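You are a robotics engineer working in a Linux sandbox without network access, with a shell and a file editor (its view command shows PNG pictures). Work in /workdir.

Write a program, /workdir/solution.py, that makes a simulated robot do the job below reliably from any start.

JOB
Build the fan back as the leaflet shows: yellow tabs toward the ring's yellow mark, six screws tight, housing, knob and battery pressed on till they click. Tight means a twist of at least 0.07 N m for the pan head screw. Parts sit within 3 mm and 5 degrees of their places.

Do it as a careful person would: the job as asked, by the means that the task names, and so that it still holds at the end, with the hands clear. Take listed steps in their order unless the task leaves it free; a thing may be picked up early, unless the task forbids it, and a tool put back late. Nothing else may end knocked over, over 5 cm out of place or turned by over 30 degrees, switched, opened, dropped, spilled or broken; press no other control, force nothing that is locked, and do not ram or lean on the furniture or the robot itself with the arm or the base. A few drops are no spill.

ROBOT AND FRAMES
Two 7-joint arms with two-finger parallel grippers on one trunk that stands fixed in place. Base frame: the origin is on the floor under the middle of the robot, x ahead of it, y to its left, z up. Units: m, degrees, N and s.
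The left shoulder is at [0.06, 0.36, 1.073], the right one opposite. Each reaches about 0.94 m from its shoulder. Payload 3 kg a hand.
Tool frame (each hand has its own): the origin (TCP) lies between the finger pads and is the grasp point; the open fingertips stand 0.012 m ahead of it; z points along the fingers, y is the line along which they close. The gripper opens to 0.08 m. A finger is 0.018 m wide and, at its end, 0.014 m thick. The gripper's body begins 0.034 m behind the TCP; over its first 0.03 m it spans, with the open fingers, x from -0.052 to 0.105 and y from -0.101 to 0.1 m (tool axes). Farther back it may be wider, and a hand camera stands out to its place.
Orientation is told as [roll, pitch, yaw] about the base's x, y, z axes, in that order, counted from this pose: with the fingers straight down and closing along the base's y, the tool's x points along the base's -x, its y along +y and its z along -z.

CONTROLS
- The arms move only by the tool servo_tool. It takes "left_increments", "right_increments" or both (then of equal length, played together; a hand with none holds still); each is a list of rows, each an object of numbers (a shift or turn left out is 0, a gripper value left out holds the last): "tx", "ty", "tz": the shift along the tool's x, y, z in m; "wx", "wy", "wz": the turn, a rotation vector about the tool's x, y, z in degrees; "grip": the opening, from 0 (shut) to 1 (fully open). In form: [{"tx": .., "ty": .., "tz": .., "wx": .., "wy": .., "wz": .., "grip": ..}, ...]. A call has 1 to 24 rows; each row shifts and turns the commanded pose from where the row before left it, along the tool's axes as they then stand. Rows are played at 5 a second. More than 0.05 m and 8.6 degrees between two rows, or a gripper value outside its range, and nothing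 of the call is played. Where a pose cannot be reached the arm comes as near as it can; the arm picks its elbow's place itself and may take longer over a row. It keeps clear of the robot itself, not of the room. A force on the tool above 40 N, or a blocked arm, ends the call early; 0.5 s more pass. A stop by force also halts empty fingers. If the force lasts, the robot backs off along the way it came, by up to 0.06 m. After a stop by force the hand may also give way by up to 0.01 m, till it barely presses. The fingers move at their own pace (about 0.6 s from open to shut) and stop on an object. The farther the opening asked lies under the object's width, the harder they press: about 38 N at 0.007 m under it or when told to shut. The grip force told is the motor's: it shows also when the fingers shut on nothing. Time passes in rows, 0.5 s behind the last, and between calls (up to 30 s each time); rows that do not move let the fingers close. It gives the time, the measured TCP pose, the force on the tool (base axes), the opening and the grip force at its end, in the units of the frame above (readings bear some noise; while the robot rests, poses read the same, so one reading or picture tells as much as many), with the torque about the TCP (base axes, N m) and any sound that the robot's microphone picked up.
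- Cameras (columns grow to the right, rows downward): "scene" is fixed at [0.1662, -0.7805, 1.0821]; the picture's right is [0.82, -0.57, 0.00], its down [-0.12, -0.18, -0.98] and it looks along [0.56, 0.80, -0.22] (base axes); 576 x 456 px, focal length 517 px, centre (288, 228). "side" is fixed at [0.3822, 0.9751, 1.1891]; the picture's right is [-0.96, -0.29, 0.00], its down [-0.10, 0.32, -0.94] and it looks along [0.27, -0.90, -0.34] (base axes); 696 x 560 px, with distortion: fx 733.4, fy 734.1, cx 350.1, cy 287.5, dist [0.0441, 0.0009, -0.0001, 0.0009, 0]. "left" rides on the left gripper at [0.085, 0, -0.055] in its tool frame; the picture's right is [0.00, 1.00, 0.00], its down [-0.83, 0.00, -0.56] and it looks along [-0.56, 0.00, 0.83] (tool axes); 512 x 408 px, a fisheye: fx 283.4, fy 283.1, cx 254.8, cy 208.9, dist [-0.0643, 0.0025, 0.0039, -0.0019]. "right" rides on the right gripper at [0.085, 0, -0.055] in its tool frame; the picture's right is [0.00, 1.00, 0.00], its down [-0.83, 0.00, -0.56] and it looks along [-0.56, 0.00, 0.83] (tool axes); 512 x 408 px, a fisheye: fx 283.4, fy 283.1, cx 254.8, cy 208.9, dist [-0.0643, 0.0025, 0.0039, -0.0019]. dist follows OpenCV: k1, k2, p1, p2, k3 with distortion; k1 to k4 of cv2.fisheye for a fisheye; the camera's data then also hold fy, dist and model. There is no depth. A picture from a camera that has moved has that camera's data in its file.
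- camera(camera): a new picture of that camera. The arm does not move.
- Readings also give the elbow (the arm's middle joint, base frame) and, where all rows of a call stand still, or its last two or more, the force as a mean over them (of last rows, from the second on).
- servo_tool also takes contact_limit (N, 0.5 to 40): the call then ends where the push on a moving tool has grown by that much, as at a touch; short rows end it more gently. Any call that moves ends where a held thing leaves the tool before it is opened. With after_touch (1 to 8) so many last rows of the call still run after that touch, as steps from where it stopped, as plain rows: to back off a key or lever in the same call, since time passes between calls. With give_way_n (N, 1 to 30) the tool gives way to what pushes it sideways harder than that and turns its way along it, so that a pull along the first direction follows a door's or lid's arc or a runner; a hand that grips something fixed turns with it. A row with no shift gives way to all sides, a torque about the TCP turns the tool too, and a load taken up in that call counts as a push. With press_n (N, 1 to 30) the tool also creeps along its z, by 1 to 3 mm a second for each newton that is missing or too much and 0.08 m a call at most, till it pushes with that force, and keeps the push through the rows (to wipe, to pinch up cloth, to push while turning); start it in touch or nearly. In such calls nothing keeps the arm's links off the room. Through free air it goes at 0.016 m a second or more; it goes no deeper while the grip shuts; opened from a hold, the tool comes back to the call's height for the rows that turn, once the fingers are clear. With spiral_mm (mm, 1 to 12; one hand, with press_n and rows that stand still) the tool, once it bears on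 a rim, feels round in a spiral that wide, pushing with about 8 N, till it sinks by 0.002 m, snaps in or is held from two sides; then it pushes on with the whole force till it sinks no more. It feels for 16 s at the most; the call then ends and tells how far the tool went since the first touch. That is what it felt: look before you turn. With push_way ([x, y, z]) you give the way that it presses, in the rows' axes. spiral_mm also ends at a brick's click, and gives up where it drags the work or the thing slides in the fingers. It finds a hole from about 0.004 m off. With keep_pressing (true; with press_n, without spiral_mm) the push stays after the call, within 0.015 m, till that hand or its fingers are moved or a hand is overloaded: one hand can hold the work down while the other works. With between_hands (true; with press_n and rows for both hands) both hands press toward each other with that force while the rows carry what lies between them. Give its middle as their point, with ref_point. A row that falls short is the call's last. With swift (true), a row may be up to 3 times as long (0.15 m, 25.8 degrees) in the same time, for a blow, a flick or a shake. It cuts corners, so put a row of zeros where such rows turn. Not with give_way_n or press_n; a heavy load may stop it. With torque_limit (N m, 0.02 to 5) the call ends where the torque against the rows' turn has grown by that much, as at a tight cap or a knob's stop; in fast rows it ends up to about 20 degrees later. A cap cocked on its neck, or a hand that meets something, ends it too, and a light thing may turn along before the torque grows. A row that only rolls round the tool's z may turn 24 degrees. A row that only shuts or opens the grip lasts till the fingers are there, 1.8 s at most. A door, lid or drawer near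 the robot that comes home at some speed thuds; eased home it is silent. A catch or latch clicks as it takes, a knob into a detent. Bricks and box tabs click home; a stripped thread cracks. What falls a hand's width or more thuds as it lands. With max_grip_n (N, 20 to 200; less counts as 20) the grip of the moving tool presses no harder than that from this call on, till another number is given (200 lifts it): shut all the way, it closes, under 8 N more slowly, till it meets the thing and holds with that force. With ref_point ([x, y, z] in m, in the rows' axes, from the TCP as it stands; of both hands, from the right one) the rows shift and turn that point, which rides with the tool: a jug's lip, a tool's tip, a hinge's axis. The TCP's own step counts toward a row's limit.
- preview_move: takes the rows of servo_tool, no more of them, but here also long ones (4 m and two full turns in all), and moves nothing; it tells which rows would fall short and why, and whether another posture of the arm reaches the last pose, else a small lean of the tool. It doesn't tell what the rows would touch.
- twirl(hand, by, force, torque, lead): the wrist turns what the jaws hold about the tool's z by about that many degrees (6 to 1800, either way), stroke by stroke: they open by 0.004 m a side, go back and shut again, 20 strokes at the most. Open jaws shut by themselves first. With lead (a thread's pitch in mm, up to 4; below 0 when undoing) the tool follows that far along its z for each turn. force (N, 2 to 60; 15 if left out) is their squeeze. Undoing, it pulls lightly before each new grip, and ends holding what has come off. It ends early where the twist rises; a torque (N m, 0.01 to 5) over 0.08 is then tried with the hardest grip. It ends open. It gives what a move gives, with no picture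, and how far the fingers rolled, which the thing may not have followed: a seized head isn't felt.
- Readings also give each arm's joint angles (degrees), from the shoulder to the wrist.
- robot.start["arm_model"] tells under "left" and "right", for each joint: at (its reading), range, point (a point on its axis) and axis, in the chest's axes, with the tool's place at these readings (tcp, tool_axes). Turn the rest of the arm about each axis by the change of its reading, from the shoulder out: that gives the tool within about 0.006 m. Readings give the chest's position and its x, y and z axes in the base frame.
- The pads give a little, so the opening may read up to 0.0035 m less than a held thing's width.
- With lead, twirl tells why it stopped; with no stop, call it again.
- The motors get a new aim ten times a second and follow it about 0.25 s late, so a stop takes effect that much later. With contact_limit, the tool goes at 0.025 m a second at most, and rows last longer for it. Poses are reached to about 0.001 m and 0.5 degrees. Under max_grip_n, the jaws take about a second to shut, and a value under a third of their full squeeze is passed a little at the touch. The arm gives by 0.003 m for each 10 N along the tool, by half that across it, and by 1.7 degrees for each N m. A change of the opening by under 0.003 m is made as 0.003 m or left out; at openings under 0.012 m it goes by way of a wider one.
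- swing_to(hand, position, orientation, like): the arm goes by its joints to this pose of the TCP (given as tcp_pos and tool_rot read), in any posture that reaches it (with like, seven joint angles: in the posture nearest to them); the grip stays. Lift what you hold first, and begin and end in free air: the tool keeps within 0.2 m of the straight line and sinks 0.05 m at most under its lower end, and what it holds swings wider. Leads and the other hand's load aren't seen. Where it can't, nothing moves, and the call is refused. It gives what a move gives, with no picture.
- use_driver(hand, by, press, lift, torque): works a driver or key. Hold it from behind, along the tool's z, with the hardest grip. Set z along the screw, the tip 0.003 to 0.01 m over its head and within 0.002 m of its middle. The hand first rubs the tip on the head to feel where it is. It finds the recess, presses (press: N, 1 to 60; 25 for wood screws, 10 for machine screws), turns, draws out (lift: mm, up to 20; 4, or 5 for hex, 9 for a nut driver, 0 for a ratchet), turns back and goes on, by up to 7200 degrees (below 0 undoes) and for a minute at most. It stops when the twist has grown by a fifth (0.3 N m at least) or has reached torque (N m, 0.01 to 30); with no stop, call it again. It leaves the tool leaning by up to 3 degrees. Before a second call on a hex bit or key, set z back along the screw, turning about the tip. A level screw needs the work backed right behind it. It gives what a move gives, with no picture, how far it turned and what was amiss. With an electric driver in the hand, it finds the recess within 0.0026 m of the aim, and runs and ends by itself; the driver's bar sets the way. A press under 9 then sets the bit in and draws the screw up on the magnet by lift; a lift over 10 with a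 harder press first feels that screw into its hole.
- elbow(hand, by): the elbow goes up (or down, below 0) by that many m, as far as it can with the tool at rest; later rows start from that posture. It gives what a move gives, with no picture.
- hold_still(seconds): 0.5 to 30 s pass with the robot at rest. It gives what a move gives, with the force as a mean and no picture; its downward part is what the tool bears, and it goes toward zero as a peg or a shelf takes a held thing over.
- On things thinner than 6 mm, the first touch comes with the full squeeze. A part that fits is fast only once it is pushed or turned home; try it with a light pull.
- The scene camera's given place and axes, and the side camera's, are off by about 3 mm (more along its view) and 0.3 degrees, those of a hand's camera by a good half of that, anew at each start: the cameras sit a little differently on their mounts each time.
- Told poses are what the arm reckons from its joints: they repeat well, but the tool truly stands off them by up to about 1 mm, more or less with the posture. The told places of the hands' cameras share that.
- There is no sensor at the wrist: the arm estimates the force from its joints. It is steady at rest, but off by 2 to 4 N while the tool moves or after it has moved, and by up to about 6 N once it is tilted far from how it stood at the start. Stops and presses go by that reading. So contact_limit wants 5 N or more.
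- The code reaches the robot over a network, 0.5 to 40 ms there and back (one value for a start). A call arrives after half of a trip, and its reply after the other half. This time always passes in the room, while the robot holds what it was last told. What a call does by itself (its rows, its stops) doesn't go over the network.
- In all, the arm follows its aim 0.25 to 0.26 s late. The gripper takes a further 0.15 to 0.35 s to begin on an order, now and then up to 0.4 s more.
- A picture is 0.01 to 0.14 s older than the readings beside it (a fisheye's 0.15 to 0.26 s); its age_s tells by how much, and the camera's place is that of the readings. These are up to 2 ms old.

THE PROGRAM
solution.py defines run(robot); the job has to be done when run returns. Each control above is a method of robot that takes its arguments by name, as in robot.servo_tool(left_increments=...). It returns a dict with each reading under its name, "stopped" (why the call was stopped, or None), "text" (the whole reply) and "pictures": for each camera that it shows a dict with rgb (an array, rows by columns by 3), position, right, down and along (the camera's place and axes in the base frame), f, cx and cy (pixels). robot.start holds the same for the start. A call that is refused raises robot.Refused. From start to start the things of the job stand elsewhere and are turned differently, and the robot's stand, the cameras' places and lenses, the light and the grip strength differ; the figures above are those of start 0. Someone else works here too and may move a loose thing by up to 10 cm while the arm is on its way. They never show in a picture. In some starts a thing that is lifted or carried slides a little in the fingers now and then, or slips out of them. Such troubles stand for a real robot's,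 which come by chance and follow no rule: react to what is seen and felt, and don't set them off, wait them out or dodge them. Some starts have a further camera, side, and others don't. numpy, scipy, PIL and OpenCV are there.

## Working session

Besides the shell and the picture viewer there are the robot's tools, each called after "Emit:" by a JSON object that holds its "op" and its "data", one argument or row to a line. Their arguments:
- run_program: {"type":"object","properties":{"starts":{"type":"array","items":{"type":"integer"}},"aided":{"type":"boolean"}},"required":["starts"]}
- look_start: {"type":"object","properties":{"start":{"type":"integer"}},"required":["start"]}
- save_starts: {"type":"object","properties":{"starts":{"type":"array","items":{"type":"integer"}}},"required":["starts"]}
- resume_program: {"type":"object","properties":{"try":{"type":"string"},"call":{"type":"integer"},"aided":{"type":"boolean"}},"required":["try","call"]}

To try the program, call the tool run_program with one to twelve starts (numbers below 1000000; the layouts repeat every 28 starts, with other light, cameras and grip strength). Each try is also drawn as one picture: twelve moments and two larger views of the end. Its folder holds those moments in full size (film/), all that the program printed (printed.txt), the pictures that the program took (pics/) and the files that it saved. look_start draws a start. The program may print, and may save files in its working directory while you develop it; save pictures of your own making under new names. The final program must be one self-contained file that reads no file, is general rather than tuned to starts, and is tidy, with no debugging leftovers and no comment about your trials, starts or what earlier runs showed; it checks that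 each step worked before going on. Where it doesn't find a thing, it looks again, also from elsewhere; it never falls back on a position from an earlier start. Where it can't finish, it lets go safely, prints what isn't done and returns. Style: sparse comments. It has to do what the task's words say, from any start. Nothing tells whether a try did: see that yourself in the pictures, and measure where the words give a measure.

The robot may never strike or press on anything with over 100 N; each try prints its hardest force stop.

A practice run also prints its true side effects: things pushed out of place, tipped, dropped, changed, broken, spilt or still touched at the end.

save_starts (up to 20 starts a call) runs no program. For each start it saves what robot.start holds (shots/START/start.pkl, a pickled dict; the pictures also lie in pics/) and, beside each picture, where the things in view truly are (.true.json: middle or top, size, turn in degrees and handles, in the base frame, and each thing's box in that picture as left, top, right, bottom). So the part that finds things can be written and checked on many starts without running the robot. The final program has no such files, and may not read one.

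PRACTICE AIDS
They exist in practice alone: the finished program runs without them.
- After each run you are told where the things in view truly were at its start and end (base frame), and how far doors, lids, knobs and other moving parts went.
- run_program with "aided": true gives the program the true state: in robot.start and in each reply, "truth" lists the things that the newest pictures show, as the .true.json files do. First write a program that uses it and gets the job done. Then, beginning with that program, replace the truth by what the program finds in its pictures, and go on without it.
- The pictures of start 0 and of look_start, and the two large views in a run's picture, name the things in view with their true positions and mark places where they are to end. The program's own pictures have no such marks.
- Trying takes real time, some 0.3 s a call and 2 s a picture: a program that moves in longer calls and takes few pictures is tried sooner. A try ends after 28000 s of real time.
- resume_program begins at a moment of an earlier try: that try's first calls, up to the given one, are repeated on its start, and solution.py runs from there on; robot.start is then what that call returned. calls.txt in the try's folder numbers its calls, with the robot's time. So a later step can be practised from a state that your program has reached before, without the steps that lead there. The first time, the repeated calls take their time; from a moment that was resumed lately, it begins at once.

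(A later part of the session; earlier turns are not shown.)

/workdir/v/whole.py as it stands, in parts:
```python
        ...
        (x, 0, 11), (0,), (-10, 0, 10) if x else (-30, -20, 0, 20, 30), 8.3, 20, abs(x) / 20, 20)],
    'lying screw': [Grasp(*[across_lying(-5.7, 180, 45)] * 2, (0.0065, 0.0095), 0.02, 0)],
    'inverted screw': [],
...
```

```bash
cd /workdir && ./lg 026_start2 | awk '/STEP clear_jig/{f=1} f || /plan|PRINT|gripped|see screw/' | sed -E 's/ \[0\.[0-9]+ 0\.[0-9 .]+\]$//; s/lying screw/ly/; s/ 751.8//' | head -175
```

```text
46 plan ly [410.9 -110.2] left 0.6 direct [ 0. 45. -155.]
51 see screw v15 0.96 [-0.6 2.1 0] 0.2 err [0.6 -0.1 0.5] tilt 79
58 gripped w 7.8 z -0.2 err [0.4 0.1 0.7] tilt 79
74 see screw v17 0.93 [0 0 0] -160.2 err [-0.4 0.5 0] tilt 0
74 plan ly [463 -182.5] left 0.1 direct [ 0. 45. 146.]
78 see screw v18 0.94 [1.1 2.2 0] 3.1 err [-0.5 -0.3 0.5] tilt 79
88 gripped w 7.8 z 0.3 err [-0.4 0 0.1] tilt 79
106 see screw v20 0.93 [0 0 0] -180.0 err [-0.4 1 0] tilt 0
106 plan ly [641.8 -159.9] left 2.3 detour [ 0. 0. -86.]
109 see screw v21 0.91 [-2.7 0.9 0] -0.5 err [0.7 -0.4 -0.5] tilt 80
117 gripped w 7.8 z -0.5 err [1.2 0.2 1] tilt 79
125 plan ly [432.4 -160.8] left 0.4 direct [ 0. 45. 150.]
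129 see screw v22 0.94 [0.9 2.7 0] 13.5 err [0.1 -0.4 -0.5] tilt 80
137 gripped w 7.8 z 0.5 err [0 -0.7 -1] tilt 80
153 see screw v24 0.94 [0 0 0] -160.1 err [-0.5 0.6 0] tilt 0
153 plan ly [617.2 -213.6] left 3.6 detour [ 0. -12. -39.]
156 see screw v25 0.93 [-1.2 -0.3 0] 0.9 err [-0.7 0.8 -0.5] tilt 80
164 gripped w 7.5 z -0.7 err [-0.2 -2.2 1.2] tilt 79
172 plan ly [432.4 -160.8] left 0.5 direct [ 0. 45. 150.]
178 see screw v26 0.93 [1.1 3.7 0] 12.2 err [-0.1 -0.6 -0.5] tilt 80
186 gripped w 7.8 z 0.5 err [0.4 -1 -1] tilt 80
202 see screw v28 0.94 [0 0 0] 179.5 err [-0.9 1.3 0] tilt 0
202 plan ly [783.3 -51.7] left 8.6 detour [ 0. 15. 165.]
206 see screw v29 0.96 [-1.1 -0.2 0] -1.7 err [-0.2 0.3 0.5] tilt 79
213 gripped w 7.8 z -0.7 err [4.8 -1 1.2] tilt 79
225 plan ly [432.4 -160.8] left 0.8 direct [ 0. 45. 150.]
229 see screw v30 0.94 [-3.1 2.1 0] -3.1 err [0.1 -0.1 -0.5] tilt 80
236 gripped w 7.8 z -0.6 err [0.1 -0.7 1.1] tilt 81
238 PRINT stand_screw_ahead: swing_to was refused: it found no way there; nothing moved
248 plan ly [497.4 -170.8] left 1.9 detour [ 0. 0. 30.]
252 see screw v31 0.94 [-7.7 -4.3 0] 176.0 err [-0.7 -0.8 -0.5] tilt 80
252 plan ly [489.7 -175.1] left 1.9 detour [ 0. 0. -154.]
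255 see screw v32 0.93 [-0.9 0.4 0] 2.1 err [0.4 -1.4 -0.5] tilt 80
264 gripped w 7.8 z -0.4 err [-0.7 -0.6 0.8] tilt 81
271 plan ly [432.4 -160.8] left 0.8 direct [ 0. 45. 150.]
275 see screw v33 0.94 [1.2 -0.3 0] 3.6 err [0.3 0.2 -0.5] tilt 80
283 gripped w 7.8 z -0.2 err [0 0 -0.3] tilt 80
299 see screw v35 0.94 [0 0 0] 179.8 err [-0.2 0.5 0] tilt 0
299 plan ly [657.8 -332.4] right 7.6 detour [ 0. -24. 37.]
304 see screw v36 0.96 [0.5 0.8 0] 0.8 err [-2.5 0.3 0.5] tilt 79
313 gripped w 2.3 z 0.1 err [-7.5 -5 0.3] tilt 84
313 PRINT stand_screw_ahead: the grasp on the screw failed
315 plan ly [658.3 -331.6] right 5.8 detour [ 0. -24. 37.]
320 see screw v37 0.96 [6.2 -7.3 0] -60.0 err [-1.5 0.2 -0.5] tilt 80
320 plan ly [664.5 -338.8] right 4.1 detour [ 0. -24. 37.]
323 see screw v38 0.97 [-10.5 -8.7 16.2] -37.5 err [1.9 3.6 -6] tilt 80
323 plan inverted screw [654.1 -347.6 768] right 3.9 detour [ 0. -20. -0.]
326 see screw v39 0.96 [10.5 7.8 -16.2] 37.8 err [-1.7 1.2 -0.5] tilt 80
326 plan ly [664.6 -339.8] right 4.1 detour [ 0. -24. 38.]
329 see screw v40 0.97 [-10.8 -7.8 16.2] -37.8 err [2.1 3.6 -6] tilt 80
329 plan inverted screw [653.9 -347.6 768] right 3.9 detour [ 0. -20. -0.]
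332 see screw v41 0.96 [10.7 7.9 -16.2] 38.3 err [-1.7 1.2 -0.5] tilt 80
332 plan ly [664.6 -339.7] right 4.1 detour [ 0. -24. 38.]
335 see screw v42 0.97 [-10.5 -7.7 16.2] -38.3 err [1.9 3.3 -6] tilt 80
335 plan inverted screw [654.1 -347.3 768] right 3.9 detour [ 0. -20. -0.]
338 see screw v43 0.94 [10.5 7.6 -16.2] 38.6 err [-1.7 1.2 -0.5] tilt 80
338 plan ly [664.6 -339.7] right 4.1 detour [ 0. -24. 39.]
341 see screw v44 0.97 [-10.3 -8 16.2] -38.6 err [1.8 3.7 -6] tilt 80
341 PRINT stand_screw_ahead: the screw never came to lie well
343 plan inverted screw [654.2 -347.7 768] right 3.9 detour [ 0. -20. -0.]
346 see screw v45 0.97 [9.8 8.1 -16.2] 41.6 err [-1.4 1.4 -0.5] tilt 80
346 plan ly [664.1 -339.5] right 4.1 detour [ 0. -24. 42.]
349 see screw v46 0.95 [0.4 0.7 0] -3.2 err [-1.6 0.3 -0.5] tilt 80
356 gripped w 7.8 z 0.2 err [-0.2 0.4 0.2] tilt 81
367 plan ly [537.4 -405.8] right 1.4 direct [ 0. 45. -90.]
372 see screw v47 0.96 [-0.5 0.1 0] 0.5 err [0 0.5 -0.5] tilt 80
379 gripped w 7.8 z -0.1 err [0 0.6 -0.4] tilt 80
399 see screw v49 0.92 [0 0 0] 80.3 err [-1.4 -1.6 0] tilt 0
399 STEP clear_jig ()
399 STEP mount ('guard',)
404 see ring v50 0.75 [-0.8 0.2 0] 1.5 err [0.2 0.6 0] yaw -1.7 tilt 0 
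404 plan guard [603.8 461.3 750] left 0.0 direct [ 0. 0. 39.]
407 see guard v51 0.65 [0.2 -0.1 0] -0.3 err [0 0.8 0] yaw 0.2 tilt 0 
414 gripped w 43.8 z 0.0 err [0.4 -0.2 0] yaw 0.4 tilt 0
419 see ring v52 0.46 [0.5 0.1 0] -0.1 err [-0.4 0.5 0] yaw -1.6 tilt 0 
428 brought [0.3 0.3 12.1] F [0 0 -4] w 43.8 err [0.3 -0.6 -0.1] yaw 0.6 tilt 0 [0. 0. 1.]
429 sunk [0.5 0.2 4.1] F [0 0 -2] w 43.8 err [0.1 -0.7 -0.1] yaw -0.3 tilt 0 
430 felt [2.1 -0.6 -0.7] F [1 0 -4] w 43.8 err [-0.6 0.1 0.7] yaw 0.2 tilt 0 
431 sunk [2.2 -0.4 -0.7] F [0 0 -3] w 43.8 err [-0.7 -0.1 0.7] yaw 0.2 tilt 0 
438 see guard v53 0.64 [0.6 -1.4 0] -2.1 err [0.1 0.9 0] yaw 0.5 tilt 0 
438 reach [[1.1 4.7 4.3 8.6 9.8] [1 4.5 4.2 8.6 9.8] [2.8 6.9 6.8 9.5 12] [3.4 7.5 7.4 11.4 10.6]]
438 STEP seat_screw ((0.0919 0.0919 0.0065) None)
438 plan standing screw [561 -163.2 762] left 1.2 direct [ 0. 0. 44.]
441 see block v54 0.63 [-1.1 -2.6 0] 0.4 
441 see screw v54 0.96 [0 0 0] 0.4 err [-0.1 0.9 0] tilt 0
447 gripped w 7.8 z -0.2 err [-0.4 0.8 0.2] tilt 6
452 see guard v55 0.64 [-1 3.9 0] 0.1 err [1.1 -3 0] yaw 0.4 tilt 0 
455 brought [0 0.3 9.4] F [0 0 3] w 7.8 err [-0.2 -0.7 0.1] tilt 5 [ 0. 0. 135.]
456 sunk [0.5 0.2 8.4] F [0 0 3] w 7.8 err [-0.7 -0.6 0.1] tilt 5 
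457 felt [1.9 -1.8 -1.2] F [0 -2 2] w 7.8 err [0 0.5 -0.3] tilt 0 
458 sunk [1.9 -1.8 -1.2] F [0 -1 1] w 7.8 err [0 0.5 -0.3] tilt 0 
460 STEP seat_screw ((0.0919 -0.0919 0.0065) None)
460 plan standing screw [560.1 -135.9 762] left 2.0 direct [ 0. -10. 45.]
465 see block v56 0.67 [0.3 0.3 0] -0.1 
465 see screw v56 0.96 [0 0 0] 0.3 err [-0.4 0.5 0] tilt 0
473 gripped w 7.5 z 0.7 err [0.4 0.3 -0.7] tilt 1
478 see guard v57 0.66 [3.3 2.1 0] 0.9 err [-2.2 -3 0] yaw -0.5 tilt 0 
484 brought [-0.3 0.1 9] F [0 -1 1] w 7.5 err [0.3 0.4 -0.5] tilt 1 [ -0. -10. 45.]
485 sunk [0.2 0.3 8.6] F [1 -1 1] w 7.5 err [0.8 0.2 -0.1] tilt 1 
486 felt [-3.3 -2.7 -1.7] F [1 -2 3] w 7.5 err [0.3 -0.7 0.2] tilt 0 
487 sunk [-3.3 -2.7 -1.7] F [1 -2 2] w 7.5 err [0.3 -0.7 0.2] tilt 0 
489 STEP seat_screw ((-0.0919 0.0919 0.0065) None)
489 plan standing screw [560.4 -105.5 762] left 2.9 direct [ 0. 10. -150.]
494 see block v58 0.62 [-0.2 1.6 0] -0.2 
494 see screw v58 1.01 [0 0 0] 0.3 err [-0.3 -1.1 0] tilt 0
502 gripped w 7.8 z 0.6 err [-0.7 -1.1 -0.6] tilt 1
508 see guard v59 0.52 [0.7 -2.6 0] -0.1 err [-2.9 -0.4 0] yaw -0.4 tilt 0 
513 brought [0 0.1 9.2] F [1 1 2] w 7.8 err [0.7 0.9 -0.7] tilt 1 [ 0. 10. 45.]
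514 sunk [0.3 0.1 9.1] F [1 1 2] w 7.8 err [1.4 0.9 -0.6] tilt 1 
515 felt [-3 -1.9 -0.9] F [0 1 1] w 7.8 err [0.8 -0.1 -0.6] tilt 0 
516 sunk [-3 -1.9 -0.9] F [0 2 3] w 7.8 err [0.8 -0.1 -0.6] tilt 0 
518 STEP seat_screw ((-0.0919 -0.0919 0.0065) None)
518 plan standing screw [590.3 -104 762] right 3.4 direct [ 0. 10. 90.]
524 see block v60 0.69 [1 -1.1 0] 0.0 
524 see screw v60 1.00 [0 0 0] -0.1 err [-1.3 0 0] tilt 0
531 gripped w 7.5 z -0.7 err [-0.6 -0.3 0.7] tilt 0
537 see guard v61 0.51 [-5.2 0.9 0] -1.4 err [2.2 -1.3 0] yaw 1.0 tilt 0 
542 brought [0.3 0.1 9.7] F [-1 -3 2] w 7.5 err [-0.7 0.1 0.8] tilt 0 [ 0. 10. 134.]
543 sunk [0.6 0.4 7.9] F [-1 -2 2] w 7.5 err [-1 -0.2 0.6] tilt 0 
544 felt [0.8 -4 -2.3] F [-1 -2 0] w 7.5 err [-0.2 0.2 0.8] tilt 0 
545 sunk [0.9 -4 -1.2] F [-1 -1 -1] w 7.5 err [-0.3 0.3 0.7] tilt 0 
547 STEP tighten ((0.0919 0.0919 0.0065),)
547 plan driver [730.5 -232.8 756] right 0.0 direct [ -0. -30. 0.]
552 see stand v62 0.72 [1.1 -0.6 0] -0.2 
557 gripped w 42.0 z 0.5 ['tiperr [-1.8 -0.1 -0.5] ax [-0.01 0]']
562 brought [0.2 0.2 9.1] F [-2 -2 -4] w 42.0 ['tiperr [-1.4 -0.1 -0.6] ax [-0.01 0]'] [ -0. -30. 0.]
564 picture tip 63
565 sunk [-0.1 0.2 4.8] F [-1 -2 -3] w 42.0 ['tiperr [-1.1 -0.1 -0.3] ax [-0.01 0]'] 
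566 driven [6.7 -3.4 2.9] F [0 -6 9] w 41.8 ['tiperr [1.1 -0.5 -0.4] ax [-0.04 0.01]'] 
567 driven [-0.1 2.4 0.9] F [-2 -3 11] w 42.0 ['tiperr [1 -0.3 -0.4] ax [-0.02 -0.01]'] 
568 driven [-0.5 -0.6 0.8] F [-3 -4 11] w 42.0 ['tiperr [1.3 -0.3 -0.3] ax [-0.02 0.01]'] 
569 driven [-0.6 -0.6 0.7] F [-3 -4 11] w 42.0 ['tiperr [1.4 -0.3 -0.2] ax [-0.02 0.01]'] 
570 driven [-0.1 -0.5 0.7] F [-3 -4 11] w 42.0 ['tiperr [1 -0.4 -0.2] ax [-0.02 0.01]'] 
571 driven [-0.9 -0.9 0.9] F [-2 -4 10] w 42.0 ['tiperr [0.7 0 -0.4] ax [-0.02 0.01]'] 
573 PRINT tighten: the screw is not tight
578 brought [-0.2 0 68.2] F [-3 -2 -2] w 42.0 ['tiperr [0.4 0.4 -0.2] ax [-0.02 0]'] [ 0. -30. -0.]
579 sunk [-1.1 0 50.5] F [-5 -4 -2] w 42.0 ['tiperr [0.4 0.4 -0.5] ax [-0.01 0]'] 
580 sunk [-0.2 0.4 0.3] F [-3 -2 -2] w 42.0 ['tiperr [-0.6 0 -0.3] ax [-0.01 0]'] 
582 STEP tighten ((0.0919 0.0919 0.0065),)
582 plan driver [731.7 -233.4 756] right 0.0 direct [ 0. -30. 0.]
587 see stand v64 0.73 [0 -0.1 0] 0.1 
592 gripped w 42.0 z 0.3 ['tiperr [-0.5 0.6 -0.3] ax [-0.02 0]']
603 brought [0.4 1 9.2] F [0 -1 -7] w 42.0 ['tiperr [-0.5 1.1 -0.7] ax [-0.02 -0.01]'] [ 0. -30. -0.]
605 picture tip 65
606 sunk [0.4 1.1 0.8] F [-1 -2 -5] w 42.0 ['tiperr [-1.5 0 -0.3] ax [-0.02 -0.01]'] 
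607 driven [0.8 -1.1 0.8] F [-2 -3 11] w 42.0 ['tiperr [-0.9 0.2 -0.3] ax [-0.02 0]'] 
608 driven [1.4 -0.9 0.8] F [-2 -3 11] w 42.0 ['tiperr [-1.5 0 -0.3] ax [-0.02 0]'] 
609 driven [1.3 -0.9 0.8] F [-2 -3 11] w 42.0 ['tiperr [-1.4 0 -0.3] ax [-0.02 0]'] 
610 driven [1.7 -0.9 0.8] F [-2 -2 12] w 42.0 ['tiperr [-1.8 0 -0.3] ax [-0.02 0]'] 
611 driven [1.6 -0.5 0.8] F [-1 -2 10] w 42.0 ['tiperr [-1.7 -0.4 -0.3] ax [-0.02 0]'] 
612 driven [1.6 -0.4 0.8] F [-2 -2 10] w 42.0 ['tiperr [-1.7 -0.5 -0.3] ax [-0.02 0]'] 
614 PRINT tighten: the screw is not tight
620 brought [-0.4 0 67.8] F [-1 -2 -3] w 42.0 ['tiperr [-1.3 0.5 -0.8] ax [-0.01 0]'] [ 0. -30. -0.]
621 sunk [0.5 0.2 53.8] F [-1 -3 -3] w 42.0 ['tiperr [-1.2 0.3 0.2] ax [-0.01 0]'] 
622 sunk [0.6 0.4 0.3] F [-2 0 -3] w 42.0 ['tiperr [-2.3 0 -0.3] ax [-0.01 0]'] 
624 STEP tighten ((0.0919 0.0919 0.0065),)
624 plan driver [731.7 -233.5 756] right 0.0 direct [ 0. -30. 0.]
629 see stand v66 0.73 [-0.3 0.1 0] 0.1 
634 gripped w 42.0 z 0.2 ['tiperr [-1 -0.5 -0.2] ax [-0.01 0]']
643 brought [0.2 -0.7 9.7] F [0 -1 -4] w 42.0 ['tiperr [-1.3 -0.2 -0.2] ax [-0.01 0]'] [ 0. -30. 0.]
645 picture tip 67
646 sunk [0.6 -0.3 0.9] F [0 -1 -2] w 42.0 ['tiperr [-0.7 -0.6 -0.4] ax [-0.01 0]'] 
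647 driven [1.3 -0.4 0.9] F [0 -2 11] w 42.0 ['tiperr [-1.4 -0.5 -0.4] ax [-0.01 0]'] 
648 driven [1.2 -0.1 0.7] F [0 -2 11] w 42.0 ['tiperr [-1.3 -0.8 -0.2] ax [-0.02 0]'] 
649 driven [1.1 -0.3 0.7] F [1 -3 11] w 42.0 ['tiperr [-1.2 -0.6 -0.2] ax [-0.01 0]'] 
650 driven [1.2 -0.2 0.7] F [1 -2 9] w 42.0 ['tiperr [-1.4 0.3 -0.2] ax [-0.02 0]'] 
651 driven [1.4 -0.5 0.7] F [0 -3 11] w 42.0 ['tiperr [-1.6 -0.4 -0.2] ax [-0.02 0]'] 
652 driven [1.8 -0.1 0.7] F [0 -3 11] w 42.0 ['tiperr [-1.9 0.2 -0.2] ax [-0.02 0]'] 
654 PRINT tighten: the screw is not tight
658 brought [0.1 -0.3 67.6] F [-1 -3 -2] w 42.0 ['tiperr [-1.4 -0.4 -0.6] ax [-0.01 0]'] [ -0. -30. 0.]
659 sunk [0.4 0.5 49.9] F [-1 -1 -3] w 42.0 ['tiperr [-1.7 -0.2 0.1] ax [-0.01 0]'] 
660 sunk [1.1 0.7 0.4] F [-1 0 -4] w 42.0 ['tiperr [-2.4 -0.4 -0.4] ax [-0.01 0]'] 
662 STEP tighten ((0.0919 0.0919 0.0065),)
662 plan driver [731.3 -233.3 756] right 0.0 direct [ 0. -30. 0.]
667 see stand v68 0.73 [-0.2 -0.1 0] -0.0 
```

```bash
cd /workdir && ls && wc -l prog/*.py
```

```text
build.py
dry.py
ed.py
ev.py
lg
lib.py
m1.py
meas.py
mont.py
pics
prog
runs
shots
solution.py
src
start0
sv.py
t1.py
t2.py
t3.py
t4.py
t5.py
t6.py
t7.py
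t8.py
tr.py
v
w.py
  272 prog/a_geom.py
   60 prog/b_view.py
  312 prog/b_wsight.py
  182 prog/c_arm.py
  164 prog/d_plan.py
  274 prog/e_work.py
  403 prog/f_job.py
   81 prog/z_dev.py
 1748 total
```

```bash
cd /workdir && cat v/dry1.txt | cut -c1-220 | head -120
```

```text
0 [0.75 0.1 ] cpu 45s sim 581s short 0: lyR0.2 lyL0.6 v ~lyR0.6 v lyL0.6 v ~lyR2.3 v lyL1.1 v ~lyR2.7 v lyR0.1 ~lyR1.3 lyR0.5 guL0.0 stL2.5 stL4.9 drR0.6 guL0.6 stL3.5 stR3.8 drR0.0 [mount: no grasp suits the handle] GIV
1 [0.76 0.05] cpu 47s sim 540s short 3: lyR0.0 lyR0.0 lyR2.9 ~lyR2.3 lyR0.4 ~lyR1.2 lyR0.5 ~lyR1.6 lyR0.5 guL0.0 stR1.6 v stR2.9 drR0.0 guL0.6 v stR1.6 v stR4.1 drR0.0 [mount: no grasp suits the handle] GIVEUP 
2 [0.61 0.1 ] cpu 78s sim 734s short 0: lyL0.6 lyL0.1 ~lyL2.5 lyL0.4 ~lyL3.5 lyL0.5 ~lyL6.8 lyL0.8 ~lyR7.6 v lyR1.4 guL0.0 stL2.0 stL1.9 stL2.9 stR3.4 drR0.0 haR0.8 stR0.8 stR0.7 drR0.0 hoR0.1 knR0.1 baR0.0
3 [ 0.76 -0.  ] cpu 75s sim 822s short 0: lyR0.0 lyL0.8 v lyR1.6 v ~lyR1.9 lyR0.5 ~lyR1.8 lyR0.5 ~lyR4.9 lyR2.4 v guL0.0 stR1.6 v stR2.9 drR0.0 guR0.0 stR1.1 stR4.6 drR0.0 ~haR3.7 haR0.0 stR1.3 stR0.7 drR0.0 guR1.5 hoR0.
4 [0.81 0.1 ] cpu 28s sim 381s short 0: lyR0.1 lyR2.4 ~lyR1.2 lyR0.1 ~lyR0.2 lyR0.1 ~lyR2.3 lyR0.5 ~lyR1.1 lyR0.5 guL0.0 stR2.6 drR0.0 GIVEUP a screw hole is out of reach
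5 [0.6 0.1] cpu 34s sim 469s short 0: lyR0.0 lyR0.0 lyR0.2 ~lyR2.2 lyR0.5 ~lyR3.1 lyR0.8 ~lyR7.5 lyR2.4 guL0.0 stL1.2 stL2.0 stL2.8 stR3.4 drR0.0 [mount: no grasp suits the handle] GIVEUP 
6 [0.71 0.1 ] cpu 25s sim 347s short 0: lyR0.2 lyR2.4 lyR2.4 ~lyR2.5 lyR0.1 ~lyR1.3 lyR0.1 ~lyR1.8 lyR0.1 guL0.0 stL2.5 drR0.6 GIVEUP a screw hole is out of reach
7 [0.81 0.1 ] cpu 45s sim 449s short 0: ~lyR1.7 lyR0.5 ~lyR2.2 lyL0.9 v ~lyR3.7 v lyR0.0 ~lyR1.5 lyR0.5 ~lyR4.9 lyR1.4 ~lyR3.9 lyR1.8 ~haR4.2 v guL0.0 stR2.6 drR0.0 GIVEUP a screw hole is out of reach
8 [0.46 0.05] cpu 44s sim 494s short 0: lyR0.3 lyR1.0 lyL3.8 v ~lyL3.8 lyR1.7 v ~lyL7.1 v lyL2.0 guL0.0 stL1.9 stL1.9 stL2.8 stR3.5 drR0.0 haL1.7 v stL0.7 [seat_screw: no grasp suits the screw] [ 0.176 -0.259] GIVEUP 
9 [ 0.7 -0. ] cpu 53s sim 379s short 0: ~lyR5.4 lyR0.3 ~lyR5.5 lyR0.3 ~lyR1.2 lyL0.6 v guL0.0 stR1.5 v stR0.9 stR2.8 drR0.0 guR0.0 [seat_screw: no grasp suits the screw] [ 0.177 -0.108] [ 0.179 -0.157] [-0.117 -0.162] GI
10 [0.81 0.1 ] cpu 36s sim 404s short 0: lyR0.2 ~lyR1.8 lyR0.1 ~lyR1.9 lyR0.2 ~lyR2.6 lyR0.8 ~lyR1.8 lyR0.5 ~lyR2.4 lyR0.8 guL0.0 stR1.6 drR0.1 GIVEUP a screw hole is out of reach
11 [0.65 0.15] cpu 52s sim 850s short 0: lyR0.0 ~lyR0.4 lyR0.0 ~lyR0.1 lyR0.0 ~lyR1.1 lyR0.2 ~lyR1.5 lyR0.5 ~lyL8.6 v lyR3.0 guL0.0 stL2.3 stL1.1 stR3.9 drR0.0 guR0.0 stR2.8 drR0.0 haR3.6 stR0.7 stR0.7 drR0.0 guL1.0 hoR1
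12 [0.76 0.05] cpu 44s sim 595s short 0: lyR0.2 ~lyR6.2 lyR0.9 ~lyR6.3 lyR0.9 ~lyR0.5 lyR0.1 ~lyR6.2 lyR0.7 guL0.0 stR1.5 v stR2.8 drR0.0 guL0.6 v stR1.5 v stR4.6 drR0.0 haR0.0 stR1.3 [seat_screw: no grasp suits the scre
13 [0.76 0.1 ] cpu 47s sim 816s short 1: lyR0.0 lyR0.1 lyR0.2 ~lyR1.9 lyR0.1 ~lyR1.3 lyR0.1 ~lyR1.1 lyR0.5 guL0.0 stL2.5 stL4.9 drR0.7 guL0.6 stL3.7 stR3.8 drR0.1 haR2.7 stL4.3 v v stR1.3 v drR0.1 guL1.0 hoR2.4 knR3.0 ba
14 [0.55 0.05] cpu 45s sim 748s short 0: lyR0.8 ~lyR4.0 lyR0.0 ~lyR2.4 lyR0.2 ~lyR7.1 lyR1.8 ~lyR3.3 lyL0.7 v ~lyL3.1 lyL0.5 guL0.0 stL1.1 stL1.1 stL2.8 stR3.4 drR0.0 haR3.6 stR0.8 stR0.7 drR0.0 hoR0.8 knR1.0 baR0.2
15 [0.6 0.2] cpu 62s sim 529s short 0: ~lyL5.9 v lyR0.6 ~lyR0.5 lyR0.0 ~lyR0.9 lyR0.3 ~lyR1.8 lyL0.8 v ~lyL9.8 lyL3.1 ~lyR9.3 lyL4.7 v guL0.0 stR1.6 stR1.1 stL3.5 v stR4.8 drR0.0 [tighten: the driver cannot be taken to i
16 [0.7 0.1] cpu 38s sim 541s short 0: lyR0.0 lyR0.8 lyR4.7 ~lyR3.7 lyR0.1 ~lyR0.5 lyR0.1 ~lyR1.5 lyR0.5 guL0.0 stL2.4 stR3.5 drR0.0 guR0.0 stR2.0 stR3.0 drR0.0 [mount: no grasp suits the handle] GIVEUP 
17 [0.56 0.05] cpu 56s sim 784s short 0: ~lyR2.2 lyR0.2 ~lyR1.4 lyR0.0 ~lyR1.4 lyR0.3 ~lyR1.7 lyR0.3 ~lyR8.0 lyR0.8 ~lyR8.6 lyR2.6 guL0.0 stL1.1 stL1.1 stL2.8 stR3.5 drR0.0 haR0.0 stR0.8 stR0.7 drR0.0 hoR0.8 knL0.7 v baL
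18 [0.66 0.  ] cpu 41s sim 660s short 0: lyR0.0 lyR0.6 lyR2.8 ~lyR1.4 lyL0.7 v ~lyL1.1 lyL0.3 ~lyR5.4 v lyR1.5 v guL0.0 stR1.6 stR1.9 stL3.9 v stR3.4 drR0.0 haR2.6 stR0.8 stR0.7 drR0.0 hoR0.8 [mount: no grasp suits the k
19 [0.7 0.1] cpu 52s sim 631s short 0: ~lyR1.6 lyR0.0 ~lyR4.5 lyR0.0 ~lyR1.6 lyR0.1 ~lyR3.6 lyR0.3 ~haR1.0 ~lyR4.1 lyR0.5 guL0.0 stL1.1 stR3.4 drR0.0 guR0.0 stR0.9 stR3.0 drR0.0 haR0.0 stR0.7 [seat_screw: no grasp suits 
20 [ 0.65 -0.05] cpu 41s sim 545s short 0: lyR0.0 lyL0.8 v ~lyL0.7 lyL0.3 ~lyR6.0 v lyR0.1 ~lyR3.4 lyR1.1 v guL0.0 stR1.5 v stL4.9 v stR1.6 v stR0.9 stR3.2 drR0.1 haR1.6 stR0.7 [seat_screw: no grasp suits the screw] [ 0.
21 [0.61 0.1 ] cpu 45s sim 805s short 0: ~lyR0.2 lyR0.0 ~lyR0.3 lyR0.0 ~lyL5.5 v lyL0.0 ~lyL1.1 lyL0.2 ~inL1.9 lyR0.7 v ~haR1.0 ~lyR10.4 lyR2.4 guL0.0 stL1.2 stL1.9 stL3.3 stR3.4 drR0.0 haR0.0 stR0.7 stR0.7 drR0.0 hoR0.8
22 [ 0.71 -0.  ] cpu 30s sim 565s short 0: lyR0.1 lyR0.3 ~lyR1.3 lyR0.2 ~lyR1.0 lyR0.2 ~lyR1.5 lyR0.6 v guL0.0 stR2.6 v stR2.0 stR2.8 drR0.0 guR0.0 stR4.5 drR0.0 haR2.1 stR0.7 [seat_screw: no grasp suits the screw] [-0.0
23 [0.61 0.1 ] cpu 44s sim 802s short 0: ~lyR0.3 lyR0.0 ~lyR0.2 lyR0.0 ~lyR0.4 lyR0.0 ~lyR2.2 lyR0.5 ~lyR6.1 lyR0.5 ~haR0.0 ~lyR5.5 lyR1.0 guL0.0 stL1.2 stL1.1 stL2.8 stR3.4 drR0.0 haR0.0 stR0.8 stR0.7 drR0.0 hoR1.7 knR0
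24 [ 0.66 -0.05] cpu 34s sim 485s short 0: lyR0.2 ~lyR1.0 lyR0.2 ~lyR0.7 lyR0.0 ~lyR2.4 lyR0.5 v guL0.0 stR1.5 v stL4.9 v stR2.5 v stR0.9 stR2.8 drR0.0 haR1.3 [seat_screw: no grasp suits the screw] [ 0.051 -0.317] [-0.04
25 [ 0.76 -0.  ] cpu 22s sim 378s short 0: lyR2.4 lyR2.9 ~lyR1.5 lyR0.1 ~lyR2.1 lyR0.1 ~lyR1.6 lyR0.5 ~lyR3.5 lyR1.5 v guL0.0 stR2.6 v drR0.0 GIVEUP a screw hole is out of reach
26 [0.66 0.1 ] cpu 38s sim 478s short 0: lyR0.0 lyR0.5 lyR4.1 ~lyR1.8 lyL0.7 v ~lyR1.9 v lyR0.8 ~lyR3.4 lyL1.1 v guL0.0 stL2.4 stL2.0 stL2.9 stR3.4 drR0.0 [mount: no grasp suits the handle] GIVEUP 
27 [0.76 0.05] cpu 61s sim 881s short 0: ~lyR2.9 lyR0.1 ~lyR3.3 lyR0.1 ~lyR4.5 lyR0.2 ~lyR3.8 lyR0.8 ~lyR8.4 lyR2.4 ~lyR6.3 lyR2.4 guL0.0 stR2.6 v stR2.9 drR0.0 guL0.6 v stR1.6 v stR4.3 drR0.0 haR0.0 stR1.3 stR0.7 drR0.0
```

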